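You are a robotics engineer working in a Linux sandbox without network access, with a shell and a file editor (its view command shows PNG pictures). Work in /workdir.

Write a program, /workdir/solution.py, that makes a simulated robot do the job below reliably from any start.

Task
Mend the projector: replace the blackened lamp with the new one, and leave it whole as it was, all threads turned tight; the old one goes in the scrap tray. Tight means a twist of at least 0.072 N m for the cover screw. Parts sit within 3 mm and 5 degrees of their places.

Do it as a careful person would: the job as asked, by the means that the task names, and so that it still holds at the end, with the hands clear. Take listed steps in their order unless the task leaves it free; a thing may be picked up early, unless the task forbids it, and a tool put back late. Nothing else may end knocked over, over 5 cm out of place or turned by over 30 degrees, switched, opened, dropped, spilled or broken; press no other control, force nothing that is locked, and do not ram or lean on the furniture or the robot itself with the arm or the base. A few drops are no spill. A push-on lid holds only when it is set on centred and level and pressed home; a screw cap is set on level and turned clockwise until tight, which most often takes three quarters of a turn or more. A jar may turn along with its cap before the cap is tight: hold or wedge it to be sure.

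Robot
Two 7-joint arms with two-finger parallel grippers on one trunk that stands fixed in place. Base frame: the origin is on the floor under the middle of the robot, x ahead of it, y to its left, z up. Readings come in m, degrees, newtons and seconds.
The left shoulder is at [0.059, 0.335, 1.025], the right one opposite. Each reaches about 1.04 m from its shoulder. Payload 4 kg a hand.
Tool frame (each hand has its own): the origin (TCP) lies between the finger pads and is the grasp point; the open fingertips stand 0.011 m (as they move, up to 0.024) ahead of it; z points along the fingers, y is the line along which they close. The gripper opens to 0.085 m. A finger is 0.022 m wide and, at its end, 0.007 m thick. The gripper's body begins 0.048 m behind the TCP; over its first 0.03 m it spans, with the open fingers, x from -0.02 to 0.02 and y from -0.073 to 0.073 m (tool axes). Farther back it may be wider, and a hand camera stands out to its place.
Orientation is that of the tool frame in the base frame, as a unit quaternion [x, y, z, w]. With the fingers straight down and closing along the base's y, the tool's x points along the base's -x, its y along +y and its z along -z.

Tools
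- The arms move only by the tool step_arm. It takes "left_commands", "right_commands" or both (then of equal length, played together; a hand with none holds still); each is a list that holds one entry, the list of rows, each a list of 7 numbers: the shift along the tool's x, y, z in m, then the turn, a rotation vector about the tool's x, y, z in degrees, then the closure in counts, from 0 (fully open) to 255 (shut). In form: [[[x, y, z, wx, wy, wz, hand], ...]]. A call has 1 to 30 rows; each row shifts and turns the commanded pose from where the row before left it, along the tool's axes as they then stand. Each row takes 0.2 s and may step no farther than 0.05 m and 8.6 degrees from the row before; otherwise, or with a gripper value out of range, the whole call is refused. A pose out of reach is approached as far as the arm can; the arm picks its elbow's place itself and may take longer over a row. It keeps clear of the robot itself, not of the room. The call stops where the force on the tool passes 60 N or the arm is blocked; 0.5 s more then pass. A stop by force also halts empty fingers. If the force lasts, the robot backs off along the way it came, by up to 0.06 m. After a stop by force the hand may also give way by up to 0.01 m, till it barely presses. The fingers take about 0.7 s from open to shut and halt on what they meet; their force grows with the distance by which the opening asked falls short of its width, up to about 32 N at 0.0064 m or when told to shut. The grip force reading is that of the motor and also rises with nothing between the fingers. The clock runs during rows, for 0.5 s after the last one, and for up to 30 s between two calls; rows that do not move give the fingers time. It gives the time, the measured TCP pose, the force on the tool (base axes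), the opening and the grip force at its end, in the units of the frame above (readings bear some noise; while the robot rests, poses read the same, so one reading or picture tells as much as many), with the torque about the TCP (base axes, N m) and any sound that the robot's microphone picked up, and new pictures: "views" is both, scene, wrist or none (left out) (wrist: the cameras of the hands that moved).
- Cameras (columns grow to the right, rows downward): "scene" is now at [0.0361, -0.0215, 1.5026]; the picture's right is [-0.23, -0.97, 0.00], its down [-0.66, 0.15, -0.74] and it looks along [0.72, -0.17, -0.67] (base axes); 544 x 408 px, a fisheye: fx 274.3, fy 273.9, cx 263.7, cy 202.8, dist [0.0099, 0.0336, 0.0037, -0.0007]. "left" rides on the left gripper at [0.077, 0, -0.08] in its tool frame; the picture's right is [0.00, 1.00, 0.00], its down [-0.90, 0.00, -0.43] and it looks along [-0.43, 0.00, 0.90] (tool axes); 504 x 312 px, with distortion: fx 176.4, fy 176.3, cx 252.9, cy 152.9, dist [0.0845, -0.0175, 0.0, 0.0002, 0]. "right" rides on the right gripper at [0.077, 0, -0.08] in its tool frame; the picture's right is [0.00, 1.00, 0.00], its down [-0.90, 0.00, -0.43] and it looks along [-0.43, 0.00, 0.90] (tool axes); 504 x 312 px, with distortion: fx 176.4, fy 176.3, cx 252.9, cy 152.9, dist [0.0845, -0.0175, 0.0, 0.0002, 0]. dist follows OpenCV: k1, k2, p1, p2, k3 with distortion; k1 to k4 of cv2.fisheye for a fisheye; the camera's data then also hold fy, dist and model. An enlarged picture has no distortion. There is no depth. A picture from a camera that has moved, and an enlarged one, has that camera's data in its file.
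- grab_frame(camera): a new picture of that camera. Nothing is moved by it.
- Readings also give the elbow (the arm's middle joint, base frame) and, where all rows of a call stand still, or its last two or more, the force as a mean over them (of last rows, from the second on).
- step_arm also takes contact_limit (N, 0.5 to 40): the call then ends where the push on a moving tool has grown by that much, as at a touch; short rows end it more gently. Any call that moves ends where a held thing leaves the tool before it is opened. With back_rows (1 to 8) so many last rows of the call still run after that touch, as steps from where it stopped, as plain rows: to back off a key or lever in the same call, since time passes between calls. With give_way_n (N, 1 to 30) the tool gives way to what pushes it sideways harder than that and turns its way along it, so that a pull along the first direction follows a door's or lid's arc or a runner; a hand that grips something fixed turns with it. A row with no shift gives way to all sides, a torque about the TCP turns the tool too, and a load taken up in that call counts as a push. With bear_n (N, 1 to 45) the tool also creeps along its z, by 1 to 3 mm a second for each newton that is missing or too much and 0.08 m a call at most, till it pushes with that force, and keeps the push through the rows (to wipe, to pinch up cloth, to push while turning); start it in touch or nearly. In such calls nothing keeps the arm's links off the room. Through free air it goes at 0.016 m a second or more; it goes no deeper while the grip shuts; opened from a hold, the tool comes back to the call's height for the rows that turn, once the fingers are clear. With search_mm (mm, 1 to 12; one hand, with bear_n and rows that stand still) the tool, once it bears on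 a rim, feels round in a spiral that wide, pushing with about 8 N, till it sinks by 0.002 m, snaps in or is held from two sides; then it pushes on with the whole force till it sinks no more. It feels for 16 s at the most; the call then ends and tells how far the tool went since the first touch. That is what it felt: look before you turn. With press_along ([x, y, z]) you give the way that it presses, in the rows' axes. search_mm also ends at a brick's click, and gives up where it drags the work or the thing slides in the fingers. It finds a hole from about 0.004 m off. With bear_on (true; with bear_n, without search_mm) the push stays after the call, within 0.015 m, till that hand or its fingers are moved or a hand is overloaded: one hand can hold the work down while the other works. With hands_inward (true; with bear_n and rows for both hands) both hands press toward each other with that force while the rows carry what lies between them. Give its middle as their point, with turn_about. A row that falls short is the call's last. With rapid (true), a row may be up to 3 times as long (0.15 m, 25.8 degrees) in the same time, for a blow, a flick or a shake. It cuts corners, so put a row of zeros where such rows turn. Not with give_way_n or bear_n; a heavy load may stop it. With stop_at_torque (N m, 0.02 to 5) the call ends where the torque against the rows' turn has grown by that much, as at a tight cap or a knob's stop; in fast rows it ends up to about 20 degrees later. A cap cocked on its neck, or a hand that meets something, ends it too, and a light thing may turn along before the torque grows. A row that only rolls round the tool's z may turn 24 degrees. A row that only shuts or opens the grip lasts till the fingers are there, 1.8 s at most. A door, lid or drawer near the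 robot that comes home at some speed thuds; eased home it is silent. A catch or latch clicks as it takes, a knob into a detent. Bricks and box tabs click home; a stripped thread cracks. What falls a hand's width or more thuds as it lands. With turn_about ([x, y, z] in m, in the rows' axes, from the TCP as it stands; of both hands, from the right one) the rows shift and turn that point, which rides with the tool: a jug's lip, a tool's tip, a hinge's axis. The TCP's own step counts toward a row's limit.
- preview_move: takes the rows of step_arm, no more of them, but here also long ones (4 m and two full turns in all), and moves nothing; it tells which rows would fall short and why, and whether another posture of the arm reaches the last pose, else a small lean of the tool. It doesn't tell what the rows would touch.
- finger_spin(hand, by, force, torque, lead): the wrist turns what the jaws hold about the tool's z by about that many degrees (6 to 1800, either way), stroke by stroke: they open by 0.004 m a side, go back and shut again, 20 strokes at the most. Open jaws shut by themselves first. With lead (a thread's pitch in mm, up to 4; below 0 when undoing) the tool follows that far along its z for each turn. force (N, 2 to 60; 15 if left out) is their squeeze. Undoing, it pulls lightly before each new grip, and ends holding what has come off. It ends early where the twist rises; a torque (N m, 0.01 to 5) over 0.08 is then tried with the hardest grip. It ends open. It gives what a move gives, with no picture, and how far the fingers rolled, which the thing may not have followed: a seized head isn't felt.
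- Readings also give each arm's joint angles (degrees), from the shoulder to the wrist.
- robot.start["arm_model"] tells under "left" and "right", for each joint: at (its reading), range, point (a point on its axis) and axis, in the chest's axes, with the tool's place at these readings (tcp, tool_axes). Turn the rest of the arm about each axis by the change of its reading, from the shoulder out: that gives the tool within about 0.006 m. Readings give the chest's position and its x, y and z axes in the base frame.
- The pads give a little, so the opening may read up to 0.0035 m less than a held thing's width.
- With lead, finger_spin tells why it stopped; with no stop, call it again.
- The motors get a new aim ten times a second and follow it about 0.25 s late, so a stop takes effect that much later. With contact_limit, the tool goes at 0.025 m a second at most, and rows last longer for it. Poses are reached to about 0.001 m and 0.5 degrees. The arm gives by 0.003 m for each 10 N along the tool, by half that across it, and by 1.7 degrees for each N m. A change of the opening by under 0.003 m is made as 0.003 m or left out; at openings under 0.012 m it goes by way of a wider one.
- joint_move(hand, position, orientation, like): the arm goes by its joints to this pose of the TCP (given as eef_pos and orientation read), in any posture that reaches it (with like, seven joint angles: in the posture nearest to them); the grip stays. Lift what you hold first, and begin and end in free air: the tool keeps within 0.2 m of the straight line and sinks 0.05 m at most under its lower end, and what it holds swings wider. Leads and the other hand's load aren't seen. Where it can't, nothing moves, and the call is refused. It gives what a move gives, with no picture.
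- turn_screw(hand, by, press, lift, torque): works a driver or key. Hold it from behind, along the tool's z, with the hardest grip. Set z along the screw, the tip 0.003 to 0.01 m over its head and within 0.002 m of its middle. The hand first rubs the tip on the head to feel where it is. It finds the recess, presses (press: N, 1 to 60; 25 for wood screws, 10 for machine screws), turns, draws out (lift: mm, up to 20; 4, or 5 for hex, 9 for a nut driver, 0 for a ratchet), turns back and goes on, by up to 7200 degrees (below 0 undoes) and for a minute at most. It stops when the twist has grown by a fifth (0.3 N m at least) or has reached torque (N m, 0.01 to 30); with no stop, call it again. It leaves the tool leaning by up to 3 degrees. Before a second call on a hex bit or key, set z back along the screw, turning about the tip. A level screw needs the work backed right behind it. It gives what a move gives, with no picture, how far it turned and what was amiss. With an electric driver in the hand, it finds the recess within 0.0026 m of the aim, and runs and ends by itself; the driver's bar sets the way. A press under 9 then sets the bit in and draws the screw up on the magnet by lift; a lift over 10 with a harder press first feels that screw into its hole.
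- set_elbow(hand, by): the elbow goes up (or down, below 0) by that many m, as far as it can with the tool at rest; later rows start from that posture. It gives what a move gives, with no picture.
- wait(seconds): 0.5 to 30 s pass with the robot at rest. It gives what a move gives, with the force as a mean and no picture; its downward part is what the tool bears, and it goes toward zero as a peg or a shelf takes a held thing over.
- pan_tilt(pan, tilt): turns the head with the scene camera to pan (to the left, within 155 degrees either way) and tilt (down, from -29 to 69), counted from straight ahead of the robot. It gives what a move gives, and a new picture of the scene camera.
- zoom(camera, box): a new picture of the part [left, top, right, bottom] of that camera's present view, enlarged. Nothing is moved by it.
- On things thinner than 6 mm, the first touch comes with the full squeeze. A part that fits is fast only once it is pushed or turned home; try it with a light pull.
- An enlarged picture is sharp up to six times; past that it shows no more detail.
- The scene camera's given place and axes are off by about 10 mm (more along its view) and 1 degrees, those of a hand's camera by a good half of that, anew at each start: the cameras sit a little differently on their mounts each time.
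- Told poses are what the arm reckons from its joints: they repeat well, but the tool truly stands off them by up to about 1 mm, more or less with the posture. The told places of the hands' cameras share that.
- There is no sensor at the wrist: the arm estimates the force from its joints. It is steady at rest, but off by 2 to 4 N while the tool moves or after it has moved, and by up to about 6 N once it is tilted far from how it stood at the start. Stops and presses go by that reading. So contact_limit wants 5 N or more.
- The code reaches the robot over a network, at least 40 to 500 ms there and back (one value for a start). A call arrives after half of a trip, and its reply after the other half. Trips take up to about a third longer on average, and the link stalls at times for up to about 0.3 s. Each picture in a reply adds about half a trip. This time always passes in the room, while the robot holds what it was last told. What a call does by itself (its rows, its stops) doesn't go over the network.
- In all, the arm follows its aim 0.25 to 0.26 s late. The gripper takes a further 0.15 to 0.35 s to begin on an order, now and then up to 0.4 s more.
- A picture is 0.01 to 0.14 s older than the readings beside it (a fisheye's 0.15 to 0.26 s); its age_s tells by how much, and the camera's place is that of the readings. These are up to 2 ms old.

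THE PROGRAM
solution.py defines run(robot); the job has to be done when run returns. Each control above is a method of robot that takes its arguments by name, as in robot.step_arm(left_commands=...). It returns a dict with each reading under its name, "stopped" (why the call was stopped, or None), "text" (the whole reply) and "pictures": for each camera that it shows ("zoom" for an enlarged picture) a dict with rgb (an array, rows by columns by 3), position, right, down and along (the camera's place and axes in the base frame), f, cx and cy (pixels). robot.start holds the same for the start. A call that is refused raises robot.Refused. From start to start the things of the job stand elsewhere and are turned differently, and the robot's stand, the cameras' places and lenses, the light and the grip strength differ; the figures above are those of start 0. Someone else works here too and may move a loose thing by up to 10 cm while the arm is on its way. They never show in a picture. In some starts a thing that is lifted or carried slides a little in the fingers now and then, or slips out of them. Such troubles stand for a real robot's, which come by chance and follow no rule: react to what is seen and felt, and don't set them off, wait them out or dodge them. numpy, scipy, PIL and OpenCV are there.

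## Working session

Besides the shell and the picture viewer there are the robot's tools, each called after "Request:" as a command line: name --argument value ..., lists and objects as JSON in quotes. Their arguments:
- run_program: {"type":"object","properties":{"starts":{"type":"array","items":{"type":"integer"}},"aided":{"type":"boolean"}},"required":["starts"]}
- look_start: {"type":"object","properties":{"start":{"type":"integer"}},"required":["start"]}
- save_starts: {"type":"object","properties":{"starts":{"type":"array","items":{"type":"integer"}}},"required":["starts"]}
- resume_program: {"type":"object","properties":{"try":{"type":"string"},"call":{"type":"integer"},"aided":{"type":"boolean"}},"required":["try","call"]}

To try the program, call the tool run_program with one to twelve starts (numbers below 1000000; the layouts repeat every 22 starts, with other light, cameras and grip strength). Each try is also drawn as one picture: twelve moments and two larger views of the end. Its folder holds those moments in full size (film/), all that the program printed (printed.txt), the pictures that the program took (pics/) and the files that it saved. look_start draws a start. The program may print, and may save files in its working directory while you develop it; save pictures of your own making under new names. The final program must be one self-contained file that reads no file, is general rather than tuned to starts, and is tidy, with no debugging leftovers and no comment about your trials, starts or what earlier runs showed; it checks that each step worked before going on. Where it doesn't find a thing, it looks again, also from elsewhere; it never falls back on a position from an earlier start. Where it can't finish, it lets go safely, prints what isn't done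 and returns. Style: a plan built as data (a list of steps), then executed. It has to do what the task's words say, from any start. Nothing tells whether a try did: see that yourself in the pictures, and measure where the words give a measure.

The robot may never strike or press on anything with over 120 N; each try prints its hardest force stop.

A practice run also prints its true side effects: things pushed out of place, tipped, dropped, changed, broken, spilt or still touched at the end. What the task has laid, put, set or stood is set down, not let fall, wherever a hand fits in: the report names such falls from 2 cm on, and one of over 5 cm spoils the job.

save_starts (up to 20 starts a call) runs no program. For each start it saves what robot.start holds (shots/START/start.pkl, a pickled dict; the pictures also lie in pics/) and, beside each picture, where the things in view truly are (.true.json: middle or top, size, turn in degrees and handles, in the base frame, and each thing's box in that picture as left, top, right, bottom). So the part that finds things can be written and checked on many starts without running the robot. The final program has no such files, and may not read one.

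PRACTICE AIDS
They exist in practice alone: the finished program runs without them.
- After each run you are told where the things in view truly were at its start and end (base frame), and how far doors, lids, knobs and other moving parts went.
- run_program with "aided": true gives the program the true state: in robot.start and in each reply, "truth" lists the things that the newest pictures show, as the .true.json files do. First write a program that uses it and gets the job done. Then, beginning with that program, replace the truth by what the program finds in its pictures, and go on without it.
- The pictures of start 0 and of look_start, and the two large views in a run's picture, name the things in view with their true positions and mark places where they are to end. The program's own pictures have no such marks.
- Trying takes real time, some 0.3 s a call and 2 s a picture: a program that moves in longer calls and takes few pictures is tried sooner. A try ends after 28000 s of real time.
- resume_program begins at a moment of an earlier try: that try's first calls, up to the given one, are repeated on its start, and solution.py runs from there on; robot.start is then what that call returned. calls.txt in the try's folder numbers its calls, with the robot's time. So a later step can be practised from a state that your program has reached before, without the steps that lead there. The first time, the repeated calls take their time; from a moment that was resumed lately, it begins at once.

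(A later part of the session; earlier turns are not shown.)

```bash
cd /workdir; head -c 29000 src/50_job.py
```

```text
# ---------------------------------------------------------------------------------------------------- the job

LOOSEN, TIGHTEN = 1, -1  # the way a screw turns, seen from above
BIT_OFFSET = -11.5  # from a screw's slots to the heading of a hand whose driver fits them
LEADS = (10, 22, 10, 34, 10)  # round by round, the driver is set on this far short of the slots and turned into them
ENOUGH_TURN = 24  # with the driver: this frees a tight screw, and takes a snug one well past the twist asked for
STROKE, RISE_PER_STROKE = 270, 0.000525  # with the fingers
UPRIGHT_REACH, LONGEST_SLIDE = 0.69, 0.035  # from a shoulder to a screw; of the projector on the table
# Where a screw is tried, in millimetres from where the hole was seen, till it goes in.
TRIALS = [(0, 0, 0)] + [(1.8 * np.cos(at), 1.8 * np.sin(at), 0) for at in np.radians([0, 180, 60, 240, 120, 300])]
# The driver's tip is rubbed over a screw's head in this spiral, in millimetres, till it drops into the recess.
RUB = [(reach * np.cos(at), 0.6 * reach * np.sin(at), 0)
       for reach, at in zip(np.interp(range(26), (0, 16, 21, 24), (0.5, 2.2, 2.2, 0)), 0.9 * np.arange(26))]
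# The driver is gripped from the side, so the hand has to swing round the screw.  It sets out from one of these
# postures: to pass on the arm's outside, on its inside, or straight ahead, with the elbow out and the wrist bent back.
GATEWAYS = [(-4, 20, 1, 89, -38, 66, -90), (35, 20, 2, 90, 37, 64, 92), (-32, 45, -94, 99, -108, -64, -54)]

# The hand comes over the screw with the entry heading, goes round to the start, and swings through the angle.
Swing = namedtuple("Swing", "merit gateway entry start angle")


def short_of(hand):
    """Where the hand has a clear look at a screw's place, before it goes there."""
    return shifted(hand, 0.03 * (Z - unit(hand[:3, 0] * [1, 1, 0])))


class Job(Bench):
    def __init__(self, robot):
        super().__init__(robot)
        self.driver_home = None

    def hole_of(self, screw):
        return screw.hole.mouth[:3, 3]

    # The steps of the plan.

    def get_ready(self):
        self.withdraw()
        for arm in self.arms:
            elsewhere = self.lookouts(arm)
            while not arm.calibrate():
                if not elsewhere:
                    raise Trouble(f"the {arm.name} camera does not show its fingers clearly")
                self.go(arm, elsewhere.pop(0))

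    def survey(self):
        self.mind_the_leaflet()
        self.search(self.projector)
        self.make_way()
        self.head.calibrate(self.marks(self.projector, False), self.projector.pose)
        self.mind_the_leaflet()
        for part in (self.tray, self.driver, self.new_lamp, self.pegs):
            self.search(part)

    def bring_projector_near(self):
        """The fingertips can only turn a screw from straight above: slide the projector if one is too far out."""
        ways = [min(((arm.shoulder - self.hole_of(screw)) * [1, 1, 0] for arm in self.arms), key=np.linalg.norm)
                for screw in self.screws]
        way = max(ways, key=np.linalg.norm)
        pull = unit(way) * np.clip(np.linalg.norm(way) - UPRIGHT_REACH, 0, LONGEST_SLIDE)
        goal = shifted(self.projector.pose, pull)
        room = clearance(np.array(self.projector.boxes(goal)), self.obstacles(self.projector, *self.fitted))
        if np.linalg.norm(pull) > 0.01 and room > 0.005:
            arm, hold = self.seize(self.cover, None, [])
            start = arm.pose[:3, 3]
            arm.feel_to(shifted(arm.pose, pull), 0.002, 25)
            self.note(self.projector, shifted(self.projector.pose, (arm.pose[:3, 3] - start) * [1, 1, 0]))
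            arm.release(hold)
            self.confirm(arm, self.projector)

    def stand_ready(self, name):
        """See to it that the part stands upright, where a hand can take it to its seat."""
        part = getattr(self, name)
        for _ in range(4):
            self.find(part)
            upright = is_upright(part.origin if self.holder(part) else part.pose)
            if upright and self.can_carry(part, self.projector, self.seats(part)):
                return
            self.move_to_free_spot(part)
        raise Trouble(f"the {part.name} cannot be stood up within reach")

    def drive_screws(self, way):
        """Turn both screws with the driver, till their slots are seen to have gone round far enough."""
        leads = list(LEADS)
        while True:
            self.put_driver_back()
            to_do = [screw for screw in self.screws if not self.is_driven(screw, way)]
            if not to_do:
                return
            if not leads:
                raise Trouble("the driver does not turn the screws")
            arm, lead = self.take_driver(), leads.pop(0)
            for screw in to_do:
                self.drive(arm, screw, way, lead)

    def undo_screw(self, number):
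        height = 0
        for _ in range(4):
            strokes = max(round((THREAD_LENGTH - height) / RISE_PER_STROKE), 1) + 1
            height, kept_hold = self.spin(self.screws[number], LOOSEN, [STROKE] * strokes)
            if (kept_hold and height > 0.85 * THREAD_LENGTH) or height < -THREAD_LENGTH:
                return
        raise Trouble("the screw does not come up")

    def park_screw(self, number):
        screw = self.screws[number]
        try:
            self.move_screw(screw, screw.peg)
        except HeldFast:
            self.recover()
            self.spin(screw, LOOSEN, [STROKE] * 4)
            raise

    def set_aside(self, name):
        part = getattr(self, name)
        self.find(part)
        if self.holder(part) or level_distance(part.centre, self.projector.pose[:3, 3]) < 0.05:
            yaws = yaw_of(self.projector.pose) + np.array([0, 30, -30, 60, -60])
            self.carry(part, None, self.free_places(part, part.stances[0], yaws))

    def scrap_old_lamp(self):
        lamp, spots = self.old_lamp, [0 * X, 0.025 * X, -0.025 * X]
        self.find(lamp)
        if not self.is_in_tray(lamp):
            standing = is_upright(lamp.origin if self.holder(lamp) else lamp.pose)
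            self.carry(lamp, self.tray, lamp.places(spots, lamp.stances[0 if standing else 1], ALL_ROUND))
        if not self.is_in_tray(lamp):
            raise Trouble("the blackened lamp is not in the tray")

    def fit_part(self, name):
        part = getattr(self, name)
        if part not in self.fitted:
            self.stand_ready(name)
            self.carry(part, self.projector, self.seats(part))

    def run_screw_in(self, number):
        """Put the screw in its hole and spin it in, till it is down and the fingers slip on it."""
        screw = self.screws[number]
        self.move_screw(screw, screw.hole)
        for strokes in (7, 3, 3, 3):
            height = self.spin(screw, TIGHTEN, [STROKE] * strokes)[0]
            self.check_socket(self.look_into(screw.hole), screw)
            if height < 0.0008:
                before = self.slots_of(screw)
                kept_hold = self.spin(screw, TIGHTEN, [225])[1]
                if kept_hold and abs(wrapped(self.slots_of(screw) - before, 90)) < 12:
                    return
        raise Trouble("the screw does not go down")

    def withdraw(self):
        for arm in self.arms:
            self.rest(arm)
        self.at_work = None

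    def put_away(self):
        self.put_driver_back()
        for arm in self.arms:
            if arm.held in self.screws:
                self.move_screw(arm.held, arm.held.peg)
            elif arm.held:
                self.move_to_free_spot(arm.held)

    def empty_hands(self):
        """The last resort: lower what is held to where it came from, or else straight down, and let go."""
        for arm in self.arms:
            if arm.held and arm.touch_down(arm.pose[2, 3] - self.table):
                self.let_go(arm)

    # The loose parts.

    def mind_the_leaflet(self):
        """Note where the leaflet stands, if there is one: it is in the way, and it has pictures of the parts."""
        self.leaflet.pose = None
        match = best(self.sight(self.leaflet, next(self.overviews())))
        if match.score > SURE_MATCH:
            self.leaflet.pose = match.pose

    def seats(self, part):
        return [turn(yaw * Z) for yaw in ([0] if part is self.cover else ALL_ROUND)]

    def is_in_tray(self, part):
        return part.pose is not None and all(abs(apply(inverse(self.tray.pose), part.centre)) < (0.06, 0.04, 0.04))

    def move_to_free_spot(self, part):
        """Stand the part on a free spot; if no grip allows that, lay it there so that the next grip will."""
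        def upright(place):
            return part.places([[*apply(place, part.middle)[:2], self.table]], part.stances[0], EVERY_WAY)

        places = self.free_places(part, part.stances[0], EVERY_WAY)
        if self.can_carry(part, None, places):
            self.carry(part, None, places)
        else:
            self.carry(part, None, self.halfway_places(part, part.stances[-1], upright))

    def halfway_places(self, part, stance, goals):
        """Free places to lay the part, from which a new grip can take it on; goals gives the poses to go on to."""
        onward = [(self.choose_grasp(part, place, None, goals(place)).cost, place)
                  for place in self.free_places(part, stance, EVERY_WAY)]
        for most in (2, 4, 8, 16):
            places = [place for cost, place in onward if cost < most]
            if self.can_carry(part, None, places):
                break
        return places

    def take_driver(self):
        """Pick up the screwdriver; first move the new lamp away, if it stands too close for the fingers."""
        self.find(self.driver)
        self.find(self.new_lamp)
        if level_distance(self.new_lamp.centre, apply(self.driver.pose, BY_HANDLE.height * Z)) < 0.08:
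            self.move_to_free_spot(self.new_lamp)
        arm = self.take(self.driver, None, [])
        if self.driver_home is None:
            self.driver_home = self.driver.origin
        return arm

    def put_driver_back(self):
        """Lay it where it was found; if it has swung in the fingers, one end may have to touch down first."""
        home = self.driver_home
        if home is not None:
            handle, across = apply(home, BY_HANDLE.height * Z), unit(np.cross(home[:3, 2], Z))
            places = [turned_about(home, handle, tilt * across) for tilt in (0, 6, -6, 12, 18)]
            self.find(self.driver)
            if not self.can_carry(self.driver, None, places):
                self.carry(self.driver, None, self.halfway_places(self.driver, self.driver.stances[0], lambda _: places))
            self.carry(self.driver, None, places)
            self.driver_home = None

    # The screws.

    def see(self, arm, shapes, pose, turns=(0,)):
        """The match for something as small as a screw's head, within a few millimetres of the pose."""
        slack = freedom((1, 1, 0), (0, 0, 4 if len(turns) > 1 else 0))
        return locate(arm.look(pose[:3, 3], 0.01), shapes, [pose @ turn(angle * Z) for angle in turns], 0.003,
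                      lambda _: slack)

    def look_into(self, socket):
        """Take a hand's camera straight over the socket, and return the arm."""
        def plan():
            return self.viewpoint(socket.thing, socket.thing.pose, socket.mouth[:3, 3], *FROM_ABOVE)

        return self.approach(socket.thing, plan, lambda option: option.pose).arm

    def check_socket(self, arm, screw):
        """Look whether the screw stands upright in its socket, and exactly where."""
        match = self.see(arm, HEAD_TOP, screw.pose)
        if match.score < CLEAR_MATCH:
            screw.lost_at, screw.socket, screw.pose = screw.centre, None, None
            raise Trouble("the screw is not in its hole")
        screw.pose = match.pose

    def find_screw(self, screw):
        """A screw that has got lost may have dropped into one of its sockets, or anywhere round about."""
        for socket in (screw.hole, screw.peg):
            if screw.pose is None and not self.holder(screw):
                if level_distance(socket.mouth[:3, 3], screw.lost_at) < 0.03:
                    match = self.see(self.look_into(socket), HEAD_TOP, socket.thing.pose @ socket.places[0])
                    if match.score > CLEAR_MATCH:
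                        screw.socket, screw.pose = socket, match.pose
        if screw.pose is None and not self.holder(screw):
            self.search(screw)

    def take_screw(self, screw, anchor, places):
        """Pinch the screw by its head, unless it is in a hand already, and return the arm."""
        def plan():
            return cheapest([self.choose_grasp(screw, screw.pose, anchor, places)],
                            "no hand can take the screw to its place")

        if self.holder(screw):
            return self.holder(screw)
        socket = screw.socket
        _, arm, grasp, _ = self.approach(socket.thing if socket else screw, plan, lambda at: short_of(at.pose))
        if socket:
            expected = screw.centre
            self.check_socket(arm, screw)
            grasp = shifted(grasp, screw.centre - expected)
        arm.open_to(BY_HEAD.opening)
        arm.move(shifted(grasp, 0.015 * Z))
        arm.settle(shifted(grasp, 0.008 * Z))
        if not arm.touch_down(0.02) or not arm.is_at(grasp, 0.003, 3):
            raise Trouble("the fingertips do not come down beside the screw")
        higher = (arm.pose - grasp)[2, 3]
        arm.open_to(0)
        if not 0.006 < arm.opening < BY_HEAD.opening - 0.002:
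            raise Trouble("the fingers did not get the screw")
        grasp, grip = arm.pose, inverse(arm.pose) @ shifted(screw.pose, higher * Z)
        if socket is screw.hole:
            self.note_table(self.table + higher)
        arm.held, arm.hold, arm.grip = screw, BY_HEAD, shifted(grip, -grip[1, 3] * Y)
        screw.origin, screw.pose, screw.socket = screw.pose, None, None
        if arm.feel_to(shifted(grasp, 0.012 * (Z + screw.origin[:3, 2] * [1, 1, 0])), 0.002, 8):
            arm.held, screw.pose, screw.socket = None, screw.origin, socket
            arm.feel_to(grasp)
            raise HeldFast("the screw is still held fast")
        return arm

    def let_screw_go(self, arm):
        """Open the fingers, and draw back to where the camera sees the place."""
        hand, screw = arm.pose, arm.give_up()
        arm.open_to(BY_HEAD.opening + 0.002)
        arm.feel_to(shifted(hand, 0.01 * Z), 0.002)
        arm.move(short_of(hand))
        arm.open_to(FULL_OPENING)
        return screw

    def insert_screw(self, arm, socket):
        """Lower the held screw into the socket; where it meets the rim, try a little to the side."""
        def plan():
            return cheapest([self.choose_place(arm, arm.held, BY_HEAD, arm.grip, socket.thing, socket.places)],
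                            "no way to bring the screw to its place")

        place = self.approach(socket.thing, plan, lambda option: short_of(option.pose @ inverse(arm.grip))).pose
        mouth = self.see(arm, MOUTH, socket.mouth)
        if mouth.score > SURE_MATCH:
            place = shifted(place, (mouth.pose - socket.mouth)[:3, 3])
        hand = shifted(place @ inverse(arm.grip), (0.009 - socket.rise) * Z)
        arm.move(shifted(hand, 0.006 * Z))
        for trial in TRIALS:
            arm.settle(shifted(hand, MM * apply(turn(bearing(hand[:3, 0]) * Z), trial)))
            arm.touch_down(0.018)
            if arm.height_over(place) + socket.rise < 0.0048:
                break
            arm.move(shifted(arm.pose, 0.004 * Z))
        else:
            raise Trouble("the screw does not go into its hole")
        self.let_screw_go(arm).socket = socket
        self.confirm(arm, socket.thing)

    def lay_screw(self, screw):
        """Lay the screw down anew, so that the next grip can stand it in its peg."""
        goals = [self.pegs.pose @ place for place in screw.peg.places]
        on_its_head = screw.is_round(screw.origin if self.holder(screw) else screw.pose)
        places = self.halfway_places(screw, screw.TOPPLING if on_its_head else screw.ON_ITS_SIDE, lambda _: goals)
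        arm = self.take_screw(screw, None, places)
        place = cheapest([self.choose_place(arm, screw, BY_HEAD, arm.grip, None, places)], "no place for the screw")
        self.go(arm, shifted(place.pose @ inverse(arm.grip), 0.025 * Z))
        if not arm.touch_down(0.05):
            self.bad_spots.append(place.pose[:3, 3])
            raise Trouble("the screw does not rest on the table")
        self.let_screw_go(arm)

    def move_screw(self, screw, goal):
        """Bring the screw into the goal socket.  One that has fallen over is first stood in its peg."""
        for _ in range(6):
            self.find_screw(screw)
            if screw.socket is goal:
                return
            socket = goal if is_upright(screw.origin if self.holder(screw) else screw.pose) else screw.peg
            if screw.socket or self.can_carry(screw, socket.thing, socket.places):
                arm = self.take_screw(screw, socket.thing, socket.places)
                self.insert_screw(arm, socket)
                self.check_socket(self.at_work, screw)
            else:
                self.lay_screw(screw)
        raise Trouble("the screw cannot be stood up")

    def slots_of(self, screw):
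        """Look into the screw's head, and return the bearing of its slots."""
        match = self.see(self.look_into(screw.hole), CROSS, screw.hole.mouth, range(0, 90, 6))
        if match.score < 0.3:
            raise Trouble("the slots of the screw cannot be made out")
        return yaw_of(inverse(self.projector.pose) @ match.pose)

    def is_driven(self, screw, way):
        if way * screw.driven < ENOUGH_TURN:
            before, screw.slots = screw.slots, self.slots_of(screw)
            if before is not None:
                screw.driven += way * (wrapped(way * (screw.slots - before) - 30, 90) + 30)
        return way * screw.driven >= ENOUGH_TURN

    def spin(self, screw, way, strokes):
        """Turn the screw with the fingertips.  Returns its height over its seat, and whether they kept hold of it."""
        def plan():
            hole, options = self.hole_of(screw), []
            for arm, tilt in product(self.arms, np.arange(0, 12, 0.5)):
                hand = pointing(arm.bearing_to(hole), tilt, 180)
                hand = shifted(hand, hole - fingertips_ahead(0) * hand[:3, 2])
                options.append(Option(arm.strain(hand) + arm.strain(shifted(hand, 0.012 * Z)) + 5 * tilt, arm, hand))
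            return cheapest(options, "no hand reaches the screw")

        def feel(pose):
            """The height at which the shut fingertips touch something near the pose."""
            arm.open_to(0)
            arm.move(shifted(pose, 0.013 * Z))
            if not arm.touch_down(0.025):
                raise Trouble("the cover is not where it was seen")
            touched = arm.pose[2, 3]
            arm.move(shifted(pose, 0.013 * Z))
            return touched

        _, arm, hand, _ = self.approach(self.projector, plan, lambda at: at.arm.drawn_in(shifted(at.pose, 0.035 * Z)))
        top = feel(shifted(hand, 0.021 * unit(apply(self.projector.pose, COVER_TOP * Z) - self.hole_of(screw))))
        arm.move(shifted(hand, 0.013 * Z))
        if screw.seated is None:
            screw.seated = feel(hand) - top
        screw.slots, screw.driven = None, 0
        over_cover = 0.0009 - 0.005 * np.hypot(*hand[:2, 2])
        grasp = shifted(hand, (top + over_cover - hand[2, 3]) * Z) @ turn(way * STROKE / 2 * Z)
        arm.open_to(0.017)
        arm.roll_to(grasp, way)
        arm.feel_to(shifted(grasp, MM * Z), 0.002)
        arm.settle(grasp)
        for angle in strokes:
            arm.open_to(0)
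            if arm.opening > 0.003:
                arm.roll_to(grasp @ turn(-way * angle * Z), -way)
            kept_hold = arm.opening > 0.003
            arm.open_to(0.017)
            arm.roll_to(grasp, way)
            if not kept_hold:
                break
        arm.move(shifted(grasp, 0.012 * Z))
        arm.roll_to(hand, -way)
        height = feel(hand) - top - screw.seated
        arm.move(arm.drawn_in(shifted(hand, 0.035 * Z)))
        arm.open_to(FULL_OPENING)
        return height, kept_hold

    def driver_over(self, arm, screw, heading, lift):
        """The pose of a hand with that heading whose driver stands upright, that far over the screw."""
        hand = pointing(heading, 68)
        hand = turn(swing_between(hand[:3, :3] @ arm.grip[:3, 2], Z)) @ hand
        return shifted(hand, self.hole_of(screw) + (HEAD_HEIGHT + lift) * Z - apply(hand, arm.grip[:3, 3]))

    def short_of_cover(self, arm, heading):
        """The pose in which a hand with that heading has a good look at the cover."""
        hand = pointing(heading, 35)
        eye = apply(self.projector.pose, COVER_TOP * Z) - 0.2 * hand[:3, 2]
        return shifted(hand, eye - apply(hand, arm.mount[:3, 3]))

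    def swing_room(self, arm, screw, gateway, entry):
        """The headings that the hand can go round to from the entry, in rising order, and the joints at each."""
        def is_clear(heading):
            hand = self.driver_over(arm, screw, heading, 0)
            boxes = apply(hand, [shape.box for shape in HAND])
            return (arm.side * apply(hand, -WRIST_TO_TCP * Z)[1] > -0.15 and arm.posture(hand).reach < 0.72
                    and clearance(boxes, obstacles) > 0.002)

        obstacles, lookout, room = self.obstacles(), self.short_of_cover(arm, entry), {}
        way_in = line(arm.chain.pose(gateway), lookout, 0.02)
        way_in += line(lookout, self.driver_over(arm, screw, entry, 0), 0.01)
        course = arm.chain.course(gateway, way_in, 5)
        for step in (-3, 3) if len(course) == len(way_in) else ():
            headings = list(takewhile(is_clear, entry + step * np.arange(40)))
            poses = (self.driver_over(arm, screw, heading, 0) for heading in headings)
            room.update(zip(headings, arm.chain.course(course[-1], poses, 5)))
        return np.array(sorted(room)), np.array([room[heading] for heading in sorted(room)])

    def best_swing(self, arm, screw, way, lead):
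        """The swing that takes the driver into the slots and farthest on, with the least haste in the joints."""
        radial, swings = arm.bearing_to(self.hole_of(screw)), []
        aligned = radial + wrapped(yaw_of(self.projector.pose) + screw.slots + BIT_OFFSET - radial, 90)
        for gateway, offset in product(GATEWAYS, (0, -25, 25)):
            pose = arm.chain.pose(gateway)
            entry = radial + bearing(pose[:3, 2]) - arm.bearing_to(pose[:3, 3]) + offset
            headings, joints = self.swing_room(arm, screw, gateway, entry)
            for fits in aligned + np.array([-90, 0, 90]) if len(headings) else ():
                start, end = np.clip([fits - way * lead, fits + way * min(45, 65 - lead)], *headings[[0, -1]])
                if way * (fits - start) > -3 and way * (end - fits) > 8:
                    haste = abs(np.diff(joints[abs(2 * headings - start - end) < abs(end - start) + 6], axis=0)).max()
                    merit = way * (end - fits) + min(way * (fits - start), 10) - haste - 0.02 * abs(start - entry)
                    swings.append(Swing(merit, gateway, entry, start, end - start))
        if not swings:
            raise Trouble("there is no room to swing the driver round the screw")
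        return max(swings, key=lambda swing: swing.merit)

    def drive(self, arm, screw, way, lead):
        """Set the upright driver on the screw, rub its tip into the recess, and swing the hand round it."""
        def go_round(heading):
            arm.play(arm.rows(arc(arm.pose, self.hole_of(screw), wrapped(heading - bearing(arm.pose[:3, 2])), 5)))

        arm.check_grip()
        _, gateway, entry, start, angle = self.best_swing(arm, screw, way, lead)
        expected, lookout = self.projector.pose, self.short_of_cover(arm, entry)
        arm.turn_joints(gateway)
        arm.move(lookout)
        self.confirm(arm, self.projector)
        if not (is_near(expected, self.projector.pose, 0.012, 10) and arm.is_at(lookout, 0.02, 6)):
            raise Trouble("the projector is not where it was seen")
        arm.move(self.driver_over(arm, screw, entry, 0.025))
        try:
            go_round(start)
            arm.check_grip()
            arm.move(self.driver_over(arm, screw, start, 0.008))
            arm.settle(self.driver_over(arm, screw, start, 0.004))
            pressing = arm.pressing(6)
            arm.touch_down(0.01, 5)
            tip = apply(arm.pose, arm.grip[:3, 3])
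            rub = [shifted(arm.pose, MM * apply(turn(start * Z), at)) for at in RUB]
            arm.play(arm.still() * 2 + arm.rows(rub), **pressing)
            swing = arc(arm.pose, tip, angle, 2.5)
            arm.play(arm.rows(swing[:len(arm.chain.course(arm.joints, swing, 2))]), **pressing)
            arm.play(arm.rows(arc(arm.pose, tip, -way * 5, 2.5)))
        finally:
            arm.feel_to(shifted(arm.pose, 0.012 * Z), 0.002, 30)
            arm.move(shifted(arm.pose, 0.02 * Z))
            go_round(entry)
            arm.move(lookout)
```

```bash
cd /workdir; tail -c +29001 src/50_job.py; cat src/60_plan.py
```

```text
# ---------------------------------------------------------------------------------------------------- the plan

Step = namedtuple("Step", "task action arguments")
ATTEMPTS = 4

PLAN = [
    Step("set up the hand cameras", Job.get_ready, ()),
    Step("find the projector, the scrap tray, the screwdriver, the new lamp and the pegs", Job.survey, ()),
    Step("slide the projector within reach", Job.bring_projector_near, ()),
    Step("stand the new lamp within reach", Job.stand_ready, ("new_lamp",)),
    Step("break the cover screws loose", Job.drive_screws, (LOOSEN,)),
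    Step("undo the first screw", Job.undo_screw, (0,)),
    Step("stand the first screw in its peg", Job.park_screw, (0,)),
    Step("undo the second screw", Job.undo_screw, (1,)),
    Step("stand the second screw in its peg", Job.park_screw, (1,)),
    Step("take the cover off", Job.set_aside, ("cover",)),
    Step("take the heat shield off", Job.set_aside, ("shield",)),
    Step("put the blackened lamp in the scrap tray", Job.scrap_old_lamp, ()),
    Step("fit the new lamp", Job.fit_part, ("new_lamp",)),
    Step("put the heat shield back", Job.fit_part, ("shield",)),
    Step("put the cover back", Job.fit_part, ("cover",)),
    Step("put the first screw back and run it in", Job.run_screw_in, (0,)),
    Step("put the second screw back and run it in", Job.run_screw_in, (1,)),
    Step("tighten the cover screws", Job.drive_screws, (TIGHTEN,)),
    Step("take the hands clear", Job.withdraw, ()),
]

RETREAT = [
    Step("lift the hands", Job.recover, ()),
    Step("put away what is held", Job.put_away, ()),
    Step("empty the hands", Job.empty_hands, ()),
    Step("take the hands clear", Job.withdraw, ()),
]


def perform(job, step, refused):
    """Carry the step out, beginning it anew after a mishap, and tell whether it got done."""
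    trouble = None
    for _ in range(ATTEMPTS):
        try:
            if trouble:
                job.recover()
            step.action(job, *step.arguments)
            return True
        except (Trouble, refused) as mishap:
            trouble = mishap
    print(f"Could not {step.task}: {trouble}.")
    return False


def run(robot):
    job = Job(robot)
    for number, step in enumerate(PLAN):
        if not perform(job, step, robot.Refused):
            for measure in RETREAT:
                perform(job, measure, robot.Refused)
            print("Not done: " + "; ".join(left.task for left in PLAN[number:-1]) + ".")
            return
    print("The projector is mended.")
```

```bash
cd /workdir; cat dev/hooks.py; cat dev/x12.py; cat dev/c9.py; cat resume.sh build.sh smoke.sh lg.sh
```

```text
# ======== DEV HOOKS
import builtins, time, os, traceback
from PIL import Image
np.set_printoptions(precision=4,suppress=True,linewidth=200)
T0=time.time(); STATE={'t':0,'truth':{},'n':0,'calls':0,'last':{}}
def log(*a):
    with open('log.txt','a') as f: builtins.print('%5.0f c%d'%(STATE['t'],STATE['calls']),*a,file=f)
def print(*a): builtins.print(*[str(x)[:110] for x in a]); log(*a)
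class Proxy:
    def __init__(s,r): s.r=r; s.start=r.start; s.Refused=r.Refused
    def __getattr__(s,n):
        f=getattr(s.r,n)
        def g(**k):
            try: r=f(**k)
            except s.Refused as e: log('    REFUSED',n,str(e)[:150]); raise
            STATE['calls']+=1; STATE['t']=r.get('t',STATE['t'])
            if 't' in r and 'left_eef_pos' in r: STATE['last']=r
            if r.get('truth'):
                STATE['truth']={}
                for t in r['truth']:
                    if 'centre' in t: STATE['truth'].setdefault(t['name'],[]).append(t)
            if n=='step_arm':
                h='left' if 'left_commands' in k else 'right'
                ex=' | '.join(l for l in r['text'].split('\n') if not l.startswith(('left_','right_','t:','chest','head','right joints','left joints','stopped')))
                o={a:b for a,b in k.items() if 'commands' not in a and a!='press_along'}
                if VERBOSE or STATE.get('more',0)>0 or r['stopped'] or ex.strip() or 'bear_n' in k:
                    log('   ',h,len(k[h+'_commands'][0]),o,r[h+'_eef_pos'],'F',r[h+'_contact_force'],'T',r[h+'_ft_torque'][2],'w',r[h+'_gripper_width'],'g',r[h+'_grip_force'],'j',[round(a) for a in r[h+'_joint angles']],(r['stopped'] or '')[:70],ex[:200])
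            if n=='step_arm': STATE['more']=2 if 'bear_n' in k and len(k[h+'_commands'][0])>10 else STATE.get('more',0)-1
            if n=='joint_move': log('    JOINT_MOVE',r[k['hand']+'_joint angles'])
            if n=='set_elbow': log('    ELBOW',STATE['j'][k['hand']],r[k['hand']+'_joint angles'],r['stopped'])
            if 'left_joint angles' in r: STATE['j']={h:r[h+'_joint angles'] for h in('left','right')}
            if n=='preview_move': log('    preview',r['text'][:120])
            if n=='zoom': STATE['pic']=r['pictures']['zoom']
            return r
        return g
VERBOSE=False
TN={'projector':('projector',(-.0595,0,.0028)),'new lamp':('lamp',(0,0,.0285)),'blackened lamp':('blackened lamp',(0,0,.0285)),'scrap tray':('scrap tray',(0,0,.0125)),'screwdriver':('stubby screwdriver',(-.0028,0,.0477)),'heat shield':('heat shield',(0,0,.033)),'cover':('lamp cover',(0,0,.0358))}
def versus(part,pose):
    if pose is not None and part.name=='pair of pegs' and 'projector board' in STATE['truth']:
        b=STATE['truth']['projector board'][0]; return 'err %s yaw %.1f/%s'%(((pose[:3,3]-apply(frame([*b['centre'][:2],.76])@turn(b['yaw']*Z),[.0722,.085,0]))*1000).round(1),yaw_of(pose),b['yaw'])
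    if pose is not None and part.name=='cover screw':
        c=apply(pose,-.00175*Z); return 'tilt %.0f axis %.0f true %s'%(angle_between(pose[:3,2],Z),bearing(pose[:3,2]),[(((c-t['centre'])*1000).round(1).tolist(),t['yaw'],t['tilt']) for t in STATE['truth'].get('cover screw',[]) if t['tilt']>10 or distance(t['centre'],c)<.02])
    if pose is None or part.name not in TN: return ''
    n,c=TN[part.name]; t=STATE['truth'].get(n)
    if not t: return 'no truth'
    t=t[0]; return 'err %s yaw %.1f/%s tilt %.1f/%s'%(((apply(pose,c)-t['centre'])*1000).round(1),wrapped(yaw_of(pose)),t['yaw'],angle_between(pose[:3,2],Z),t['tilt'])
def keep(view,shapes,pose,tag):
    im=view.raw.copy(); STATE['n']+=1
    if pose is not None:
        for t,_,px,n in outline(view,shapes,pose,5):
            for u in px:
                if abs(u)<3000: cv2.circle(im,(int(round(u.real)),int(round(u.imag))),0,(0,255,0),-1)
    n='v%03d_%s'%(STATE['n'],tag.replace(' ','')); Image.fromarray(im).save(n+'.jpg',quality=90)
    import pickle; pickle.dump(dict(pic=view.pic,hand=view.hand,camera=view.camera,pose=pose,truth=STATE['truth']),open(n+'.pkl','wb')); return n[:4]
_vi=View.__init__
def vi(s,p,h,m): _vi(s,p,h,m); s.raw=p['rgb']; s.pic=p; STATE['view']=s
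View.__init__=vi
_loc=locate
def locate(view,shapes,*a):
    m=_loc(view,shapes,*a); STATE['loc']=(view,shapes,m); return m
_fit=fit
def fit(views,*a,**k):
    m=_fit(views,*a,**k); STATE.setdefault('fits',[]).append(m.score); return m
def wrap(cls,name,after=None,before=None):
    f=getattr(cls,name)
    def g(s,*a,**k):
        if before: before(s,*a)
        r=f(s,*a,**k)
        if after: after(s,r,*a)
        return r
    setattr(cls,name,g)
def a_ex(s,m,arm,part,guess,*a):
    v,sh,_=STATE['loc']; log('  examine',arm.name,part.name,keep(v,sh,m.pose,part.name),'score %.2f'%m.score,m.pose[:3,3],'d %.2f'%distance(v.eye,m.pose[:3,3]),versus(part,m.pose))
wrap(Bench,'examine',a_ex)
def b_cg(arm): STATE['grip']=arm.grip; STATE['fits']=[]
def a_cg(arm,r):
    v=STATE['view']; D=inverse(STATE['grip'])@arm.grip; p=arm.held
    log('  grip',p.name,keep(v,p.shapes,v.hand@arm.grip,'grip'),'sc %.2f'%max(STATE['fits']),'moved',((arm.grip-STATE['grip'])[:3,3]*1000).round(1),'turn',turn_of(arm.grip@inverse(STATE['grip'])).round(1),'w',arm.opening,'new',versus(p,v.hand@arm.grip))
wrap(Arm,'check_grip',a_cg,b_cg)
wrap(Head,'calibrate',lambda s,r,sh,p:log('  head',keep(STATE['view'],[],None,'head'),(s.mount[:3,3]*1000).round(1),turn_of(s.mount).round(2),'%.2f'%STATE['fits'][-1]))
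wrap(Bench,'check_seat',lambda s,r,arm,part:log('  seat',part.name,keep(STATE['view'],part.shapes,part.pose,'seat'),np.round(STATE['fits'][-3:],2),versus(part,part.pose)))
wrap(Job,'best_swing',lambda s,r,arm,screw,way,lead:log('  swing',arm.name,s.screws.index(screw),'radial %.0f'%arm.bearing_to(s.hole_of(screw)),'gate',GATEWAYS.index(r.gateway),'merit %.0f entry %.0f start %.0f angle %.0f'%(r.merit,r.entry,r.start,r.angle),'w',arm.opening,'tilt %.0f'%angle_between(s.driver_over(arm,screw,0,0)[:3,2],-Z)))
wrap(Arm,'calibrate',lambda s,r:log('  mount',s.name,((inverse(CAMERA_MOUNT)@s.mount)[:3,3]*1000).round(1),turn_of(inverse(CAMERA_MOUNT)@s.mount).round(2),'%.2f'%STATE['fits'][-1]))
_si=sightings
def sightings(views,part,*a):
    t=time.time(); r=_si(views,part,*a); log('  sightings',part.name,'%.1fs'%(time.time()-t),keep(views[-1],part.shapes,r[0].pose if r else None,'wide'),[(round(m.score,2),apply(m.pose,part.middle).round(3).tolist()) for m in r[:3]],versus(part,r[0].pose) if r else ''); return r
def hand(arm,p): return '%s %s tilt %.0f posture %s'%(arm.name,p[:3,3],angle_between(p[:3,2],-Z),np.round(arm.posture(p),3))
_ap=Bench.approach
def ap(s,thing,plan,look):
    def p():
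        o=plan(); log('  plan',thing.name,'cost %.1f'%o.cost,hand(o.arm,o.pose if not o.arm.held else o.pose@inverse(o.arm.grip))); return o
    return _ap(s,thing,p,look)
Bench.approach=ap
wrap(Bench,'take',lambda s,arm,part,*a:log('  taken',part.name,'w',arm.opening,'g',STATE['last'][arm.name+'_grip_force'],'j',STATE['last'][arm.name+'_joint angles']))
wrap(Bench,'free_places',lambda s,r,part,*a:log('  spots',keep(STATE['view'],[],None,'spots'),len(r),list(dict.fromkeys(tuple(apply(p,part.middle)[:2].round(2).tolist()) for p in r))))
wrap(Bench,'push_home',lambda s,r,arm,home,p:log('  home',((arm.pose@arm.grip-home)[:3,3]*1000).round(1)),lambda s,arm,home,p:log('  touched',((arm.pose@arm.grip-home)[:3,3]*1000).round(1),hand(arm,arm.pose)))
def tscrew(job,screw):
    h=job.hole_of(screw); return [(t['yaw'],t['tilt'],t['foot_top_z'][1],((np.array(t['centre'])-h)[:2]*1000).round(1).tolist()) for t in STATE['truth'].get('cover screw',[]) if distance(t['centre'][:2],h[:2])<.02]
def a_sl(s,r,screw):
    v,sh,m=STATE['loc']; log('  slots',s.screws.index(screw),keep(v,sh,m.pose,'slots'),'score %.2f'%m.score,'bearing %.1f'%((r+yaw_of(s.projector.pose))%90),'off',((m.pose[:2,3]-s.hole_of(screw)[:2])*1000).round(1),'true',[t[0]%90 for t in tscrew(s,screw)],tscrew(s,screw))
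wrap(Job,'slots_of',a_sl)
wrap(Job,'spin',lambda s,r,screw,way,st:log('  spin',s.screws.index(screw),way,len(st),'height %.1f hold %s seated %.1f'%(r[0]*1000,r[1],screw.seated*1000)))
def tscrews(at): return [(((np.array(t['centre'])-at)*1000).round(1).tolist(),t['yaw'],t['tilt']) for t in STATE['truth'].get('cover screw',[]) if distance(t['centre'],at)<.03]
def a_sh(s,m,arm,shapes,pose,*a):
    if shapes is CROSS: return
    v,sh,_=STATE['loc']; tag='head' if shapes is HEAD_TOP else 'mouth'; log('  '+tag,keep(v,sh,m.pose,tag),'score %.2f'%m.score,'off',((m.pose-pose)[:3,3]*1000).round(1),'true',tscrews(apply(m.pose,-.00175*Z)))
wrap(Job,'see',a_sh)
wrap(Bench,'note_table',None,lambda s,h:log('  table %.4f was %.4f'%(h,s.table)))
wrap(Job,'take_screw',lambda s,arm,*a:log('  pinched w',arm.opening,'g',STATE['last'][arm.name+'_grip_force'],hand(arm,arm.pose)))
_td=Arm.touch_down
def td(arm,*a):
    r=_td(arm,*a); j=STATE['job']
    if isinstance(arm.held,Screw):
        P=arm.pose@arm.grip; log('  screw at',[((P-k.mouth)[:3,3]*1000).round(1).tolist() for k in(arm.held.hole,arm.held.peg) if distance(P[:3,3],k.mouth[:3,3])<.03],'tilt %.1f'%angle_between(P[:3,2],Z))
    return r
Arm.touch_down=td
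import pickle,base64,zlib
PARTS=['projector','leaflet','tray','driver','new_lamp','old_lamp','shield','cover','pegs']
class Pk(pickle.Pickler):
    def persistent_id(s,o):
        j=STATE['job']
        if o is j.arms[0].robot: return 'robot'
        for n in PARTS:
            if o is getattr(j,n): return n
        for i,a in enumerate(j.arms):
            if o is a: return 'arm%d'%i
        for n in list(globals()):
            if n.startswith('BY_') and o is globals()[n]: return n
        for i,c in enumerate(j.screws):
            for k,v in(('',c),('.hole',c.hole),('.peg',c.peg)):
                if o is v: return 'screws[%d]%s'%(i,k)
def snapshot(job,name):
    import io
    d=dict(job={k:v for k,v in vars(job).items() if k not in PARTS+['arms','parts','screws','head']},head=job.head.mount,screws=[{k:v for k,v in vars(s).items() if k in('socket','slots','driven','seated','pose','origin','lost_at')} for s in job.screws],
      arms=[{k:({a:b for a,b in v.items() if a!='rgb'} if k=='lens' else v) for k,v in vars(a).items() if k!='chain'} for a in job.arms],
      parts={n:{k:v for k,v in vars(getattr(job,n)).items() if k in('pose','origin','lost_at','give')} for n in PARTS},calls=STATE['calls'],v=1)
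    f=io.BytesIO(); Pk(f).dump(d); open('snap_%s_c%d.pkl'%(name,STATE['calls']),'wb').write(f.getvalue())
def restore(job,blob):
    import io
    class U(pickle.Unpickler):
        def persistent_load(s,n): return job.arms[0].robot if n=='robot' else job.arms[int(n[3])] if n.startswith('arm') else globals()[n] if n.startswith('BY_') else eval('job.'+n,dict(job=job))
    d=U(io.BytesIO(blob)).load(); vars(job).update(d['job']); job.head.mount=d['head']
    for s,v in zip(job.screws,d['screws']): vars(s).update(v)
    for a,v in zip(job.arms,d['arms']): vars(a).update(v)
    for n,v in d['parts'].items(): vars(getattr(job,n)).update(v)
    STATE['calls']=d['calls']
    for c in job.screws:
        if c.socket: c.pose=c.socket.thing.pose@c.socket.places[0]
        elif c.pose is None and not job.holder(c) and d.get('v',0)<1 and globals().get('LOST_IN'): c.lost_at=getattr(c,LOST_IN).mouth[:3,3]
MODEL={'arm_model': {'left': {'at': [-12.52, 21.29, -35.29, 82.82, 12.2, 79.58, 156.92], 'range': [[-175.0, 175.0], [-126.0, 126.0], [-175.0, 175.0], [2.0, 145.0], [-175.0, 175.0], [-117.0, 117.0], [-175.0, 175.0]], 'point': [[0.06, 0.33, -0.1284], [0.0588, 0.3352, 0.0], [0.132, 0.358, 0.196], [0.2043, 0.3688, 0.3934], [0.3908, 0.2824, 0.3577], [0.4866, 0.2414, 0.3389], [0.4869, 0.2407, 0.1715]], 'axis': [[0.0, 0.0, -1.0], [-0.2168, 0.9762, 0.0], [0.3544, 0.0787, 0.9318], [0.3486, 0.9135, -0.2098], [0.9052, -0.3862, -0.1775], [0.3921, 0.9199, -0.0019], [0.0024, -0.003, -1.0]], 'slides': [False, False, False, False, False, False, False], 'tcp': [0.4873, 0.2403, 0.0294], 'tool_axes': [[-1.0, 0.0001, -0.0024], [0.0001, 1.0, -0.0031], [0.0024, -0.003, -1.0]]}, 'right': {'at': [1.68, 16.34, -32.42, 79.4, 8.65, 86.79, 146.54], 'range': [[-175.0, 175.0], [-126.0, 126.0], [-175.0, 175.0], [2.0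, 145.0], [-175.0, 175.0], [-117.0, 117.0], [-175.0, 175.0]], 'point': [[0.06, -0.33, -0.1284], [0.0602, -0.3354, 0.0], [0.1195, -0.34, 0.2019], [0.1752, -0.333, 0.4047], [0.3452, -0.2127, 0.3938], [0.4333, -0.1542, 0.3878], [0.433, -0.154, 0.2203]], 'axis': [[0.0, 0.0, 1.0], [-0.0293, 0.9996, 0.0], [-0.2811, -0.0082, -0.9596], [-0.5389, 0.8287, 0.1508], [-0.8322, -0.5516, 0.0569], [-0.5524, 0.8336, 0.0006], [0.001, 0.0, 1.0]], 'slides': [False, False, False, False, False, False, False], 'tcp': [0.4329, -0.154, 0.0783], 'tool_axes': [[-1.0, -0.0014, 0.001], [-0.0014, 1.0, 0.0], [-0.001, 0.0, -1.0]]}}}
RESUME=None; EXPERIMENT=None
_ji=Job.__init__
def ji(s,robot):
    if RESUME:
        r=robot.pan_tilt(pan=0,tilt=45); r.update(MODEL); r['pictures'].update(left=None,right=None); robot.start=r
    _ji(s,robot); STATE['job']=s
    if RESUME:
        restore(s,zlib.decompress(base64.b64decode(RESUME))); STATE['calls']+=1
        for a in s.arms: a.read(r)
Job.__init__=ji
_run=run
def run(robot):
    global PLAN
    def mk(i,st):
        def act(job,*a):
            log('STEP',i,st.task,'real %.0f'%(time.time()-T0)); snapshot(job,'%02d'%i)
            try: getattr(job,st.action.__name__)(*a)
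            except (Trouble,robot.Refused) as e: log('TROUBLE',e,[f.name for f in traceback.extract_tb(e.__traceback__) if f.name!='g'][1:]); snapshot(job,'trouble'); raise
        return st._replace(action=act)
    PLAN=[mk(i,s) for i,s in enumerate(PLAN) if KEEP(i)]
    try:
        _run(Proxy(robot))
        if EXPERIMENT: EXPERIMENT(STATE['job'])
    except Exception as e: log(traceback.format_exc()); builtins.print('CRASH',repr(e)[:100])
    log('END real %.0f'%(time.time()-T0))
KEEP=lambda i:True
_sp=specks
def specks(view,size):
    r=_sp(view,size); raw=view.raw; view.raw=raw.copy()
    for m,p in r:
        if m: cv2.circle(view.raw,(int(p.real),int(p.imag)),size+3,(0,255,0)); cv2.putText(view.raw,'%.2f'%m,(int(p.real)+size+3,int(p.imag)),0,.4,(255,255,0))
    tr=[view.project(t['centre']) for t in STATE['truth'].get('cover screw',[]) if t['tilt']>10]
    log('  specks',keep(view,[],None,'specks'),size,[round(m,2) for m,p in sorted(r,key=lambda x:-x[0])[:5]],'true',[[round(m,2) for m,p in r if abs(p-t)<size] for t in tr if view.shows(t)]); return r
def EXPERIMENT(job):
    rng=np.random.default_rng(SEED); s=job.screws[WHICH]
    def back():
        def act(job):
            try: job.move_screw(s,s.peg)
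            except Trouble as e: log('TROUBLE',e,[f.name for f in traceback.extract_tb(e.__traceback__) if f.name!='g'][1:]); snapshot(job,'trouble'); raise
        return perform(job,Step('back',act,()),job.arms[0].robot.Refused)
    job.recover(); snapshot(job,'dropped')
    if not back(): return
    for k in range(DROPS):
        log('DROP',k); snapshot(job,'drop')
        try:
            arm=job.take_screw(s,job.projector,s.hole.places); u=rng.uniform(0,1.)
            p=(1-u)*s.peg.mouth[:3,3]+u*s.hole.mouth[:3,3]; p[2]=job.table+.25
            job.go(arm,frame(p,arm.pose[:3,:3]))
            arm.give_up(); arm.closure=180; arm.play([[*(arm.pose[:3,:3].T@[0,.03,0]).round(4).tolist(),0,0,0,180]]*(1+k%3)); arm.read(arm.robot.wait(seconds=2))
        except Trouble as e: log('TROUBLE',e)
        log('DROPPED at',s.lost_at); job.recover(); snapshot(job,'dropped')
        if not back(): log('FAILED'); return
        log('RECOVERED')
exec(open('/workdir/dev/tour.py').read())
s=Job(Fake).screws[0]; ims=[]
UP=resting(.007,[0])
def match(v,spot,reach=.012):
    out=[]
    for st,sh in ((UP,SCREW_TOP),(s.ON_ITS_HEAD,SCREW_UNDERSIDE),(s.ON_ITS_SIDE,SCREW_SIDE),(s.LEANING_IN_A_HOLE,SCREW_TOP)):
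        out.append((locate(v,sh,s.places([spot],st,st.turns),reach,s.slack),sh))
    return out
if __name__=='__main__':
  fs=sorted(glob.glob('/workdir/runs/059_start19/v*close.pkl'))+glob.glob('/workdir/runs/056_start19/v00[56]*.pkl')+glob.glob('/workdir/runs/055_start19/v03[56]*.pkl')
  for f in fs:
    v=LV(f); t=[t for t in v.truth['cover screw'] if distance(t['centre'],(.751,-.306,.759))>.01][0]
    fl=.748 if t['centre'][2]>.749 else .74; t0=time.time()
    R=match(v,[*t['centre'][:2],fl]); m,sh=max(R,key=lambda r:r[0].score)
    print(v.name,t['tilt'],t['yaw'],[round(r[0].score,2) for r in R],'axis %.0f'%bearing(m.pose[:3,2]),((apply(m.pose,s.middle)-t['centre'])*1000).round(1),'%.1fs'%(time.time()-t0))
    k=2; ims.append(crop(v,draw(v,sh,m.pose,k),m.pose,s.middle,120,k))
  mont(ims,6)
  neg=[]
  for f in sorted(glob.glob('/workdir/runs/056_start19/v*coverscrew.pkl'))[2:140:2]:
    v=LV(f); c=apply(v.pose,s.middle)
    if any(v.shows(v.project(t['centre'])) for t in v.truth.get('cover screw',[])): continue
    R=match(v,[*c[:2],c[2]-.004]); neg.append((round(max(r[0].score for r in R),2),int(np.argmax([r[0].score for r in R])),v.name[12:16]))
  print(sorted(neg)[::-1][:14])
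#!/bin/bash
# resume.sh SNAPFILE 'extra python' : dev build that restores the snapshot
cd /workdir; b=$(python3 -c "import zlib,base64,sys;print(base64.b64encode(zlib.compress(open('$1','rb').read())).decode())")
n=$(basename $1 | sed -E 's/snap_0?([0-9]+)_.*/\1/'); case $n in snap*) n=99;; esac
./build.sh dev "RESUME='$b'\nKEEP=lambda i:i>=$n\n$2"
#!/bin/bash
# ./build.sh final | ./build.sh dev ['extra python']
cd /workdir; cat src/*.py > solution.py
if [ "$1" = dev ]; then cat dev/hooks.py >> solution.py; echo -e "$2" >> solution.py; fi
python3 -m py_compile solution.py && wc -l solution.py
#!/bin/bash
mkdir -p /tmp/smoke; cd /tmp/smoke; rm -f *; python3 -m pyflakes /workdir/solution.py 2>/dev/null | grep -i undefined; python3 - <<'PY'
import runpy,pickle
class R:
    start=pickle.load(open('/workdir/shots/0/start.pkl','rb'))
    class Refused(Exception): pass
    def __getattr__(s,n):
        def f(**k): raise SystemExit('smoke ok: first call '+n)
        return f
runpy.run_path('/workdir/solution.py')['run'](R())
PY
#!/bin/bash
# lg.sh RUN START FROMPATTERN [grep -v pattern] [head]
sed -n "/$3/,\$p" /workdir/runs/$1_start$2/log.txt | grep -Ev "${4:-sightings}" | sed -E 's/ stopped in row ([0-9]+) \((left|right) hand\): the force on the tool.*/ TOUCH \1/; s/  +/ /g' | cut -c1-${W:-190} | head -${5:-60}
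```

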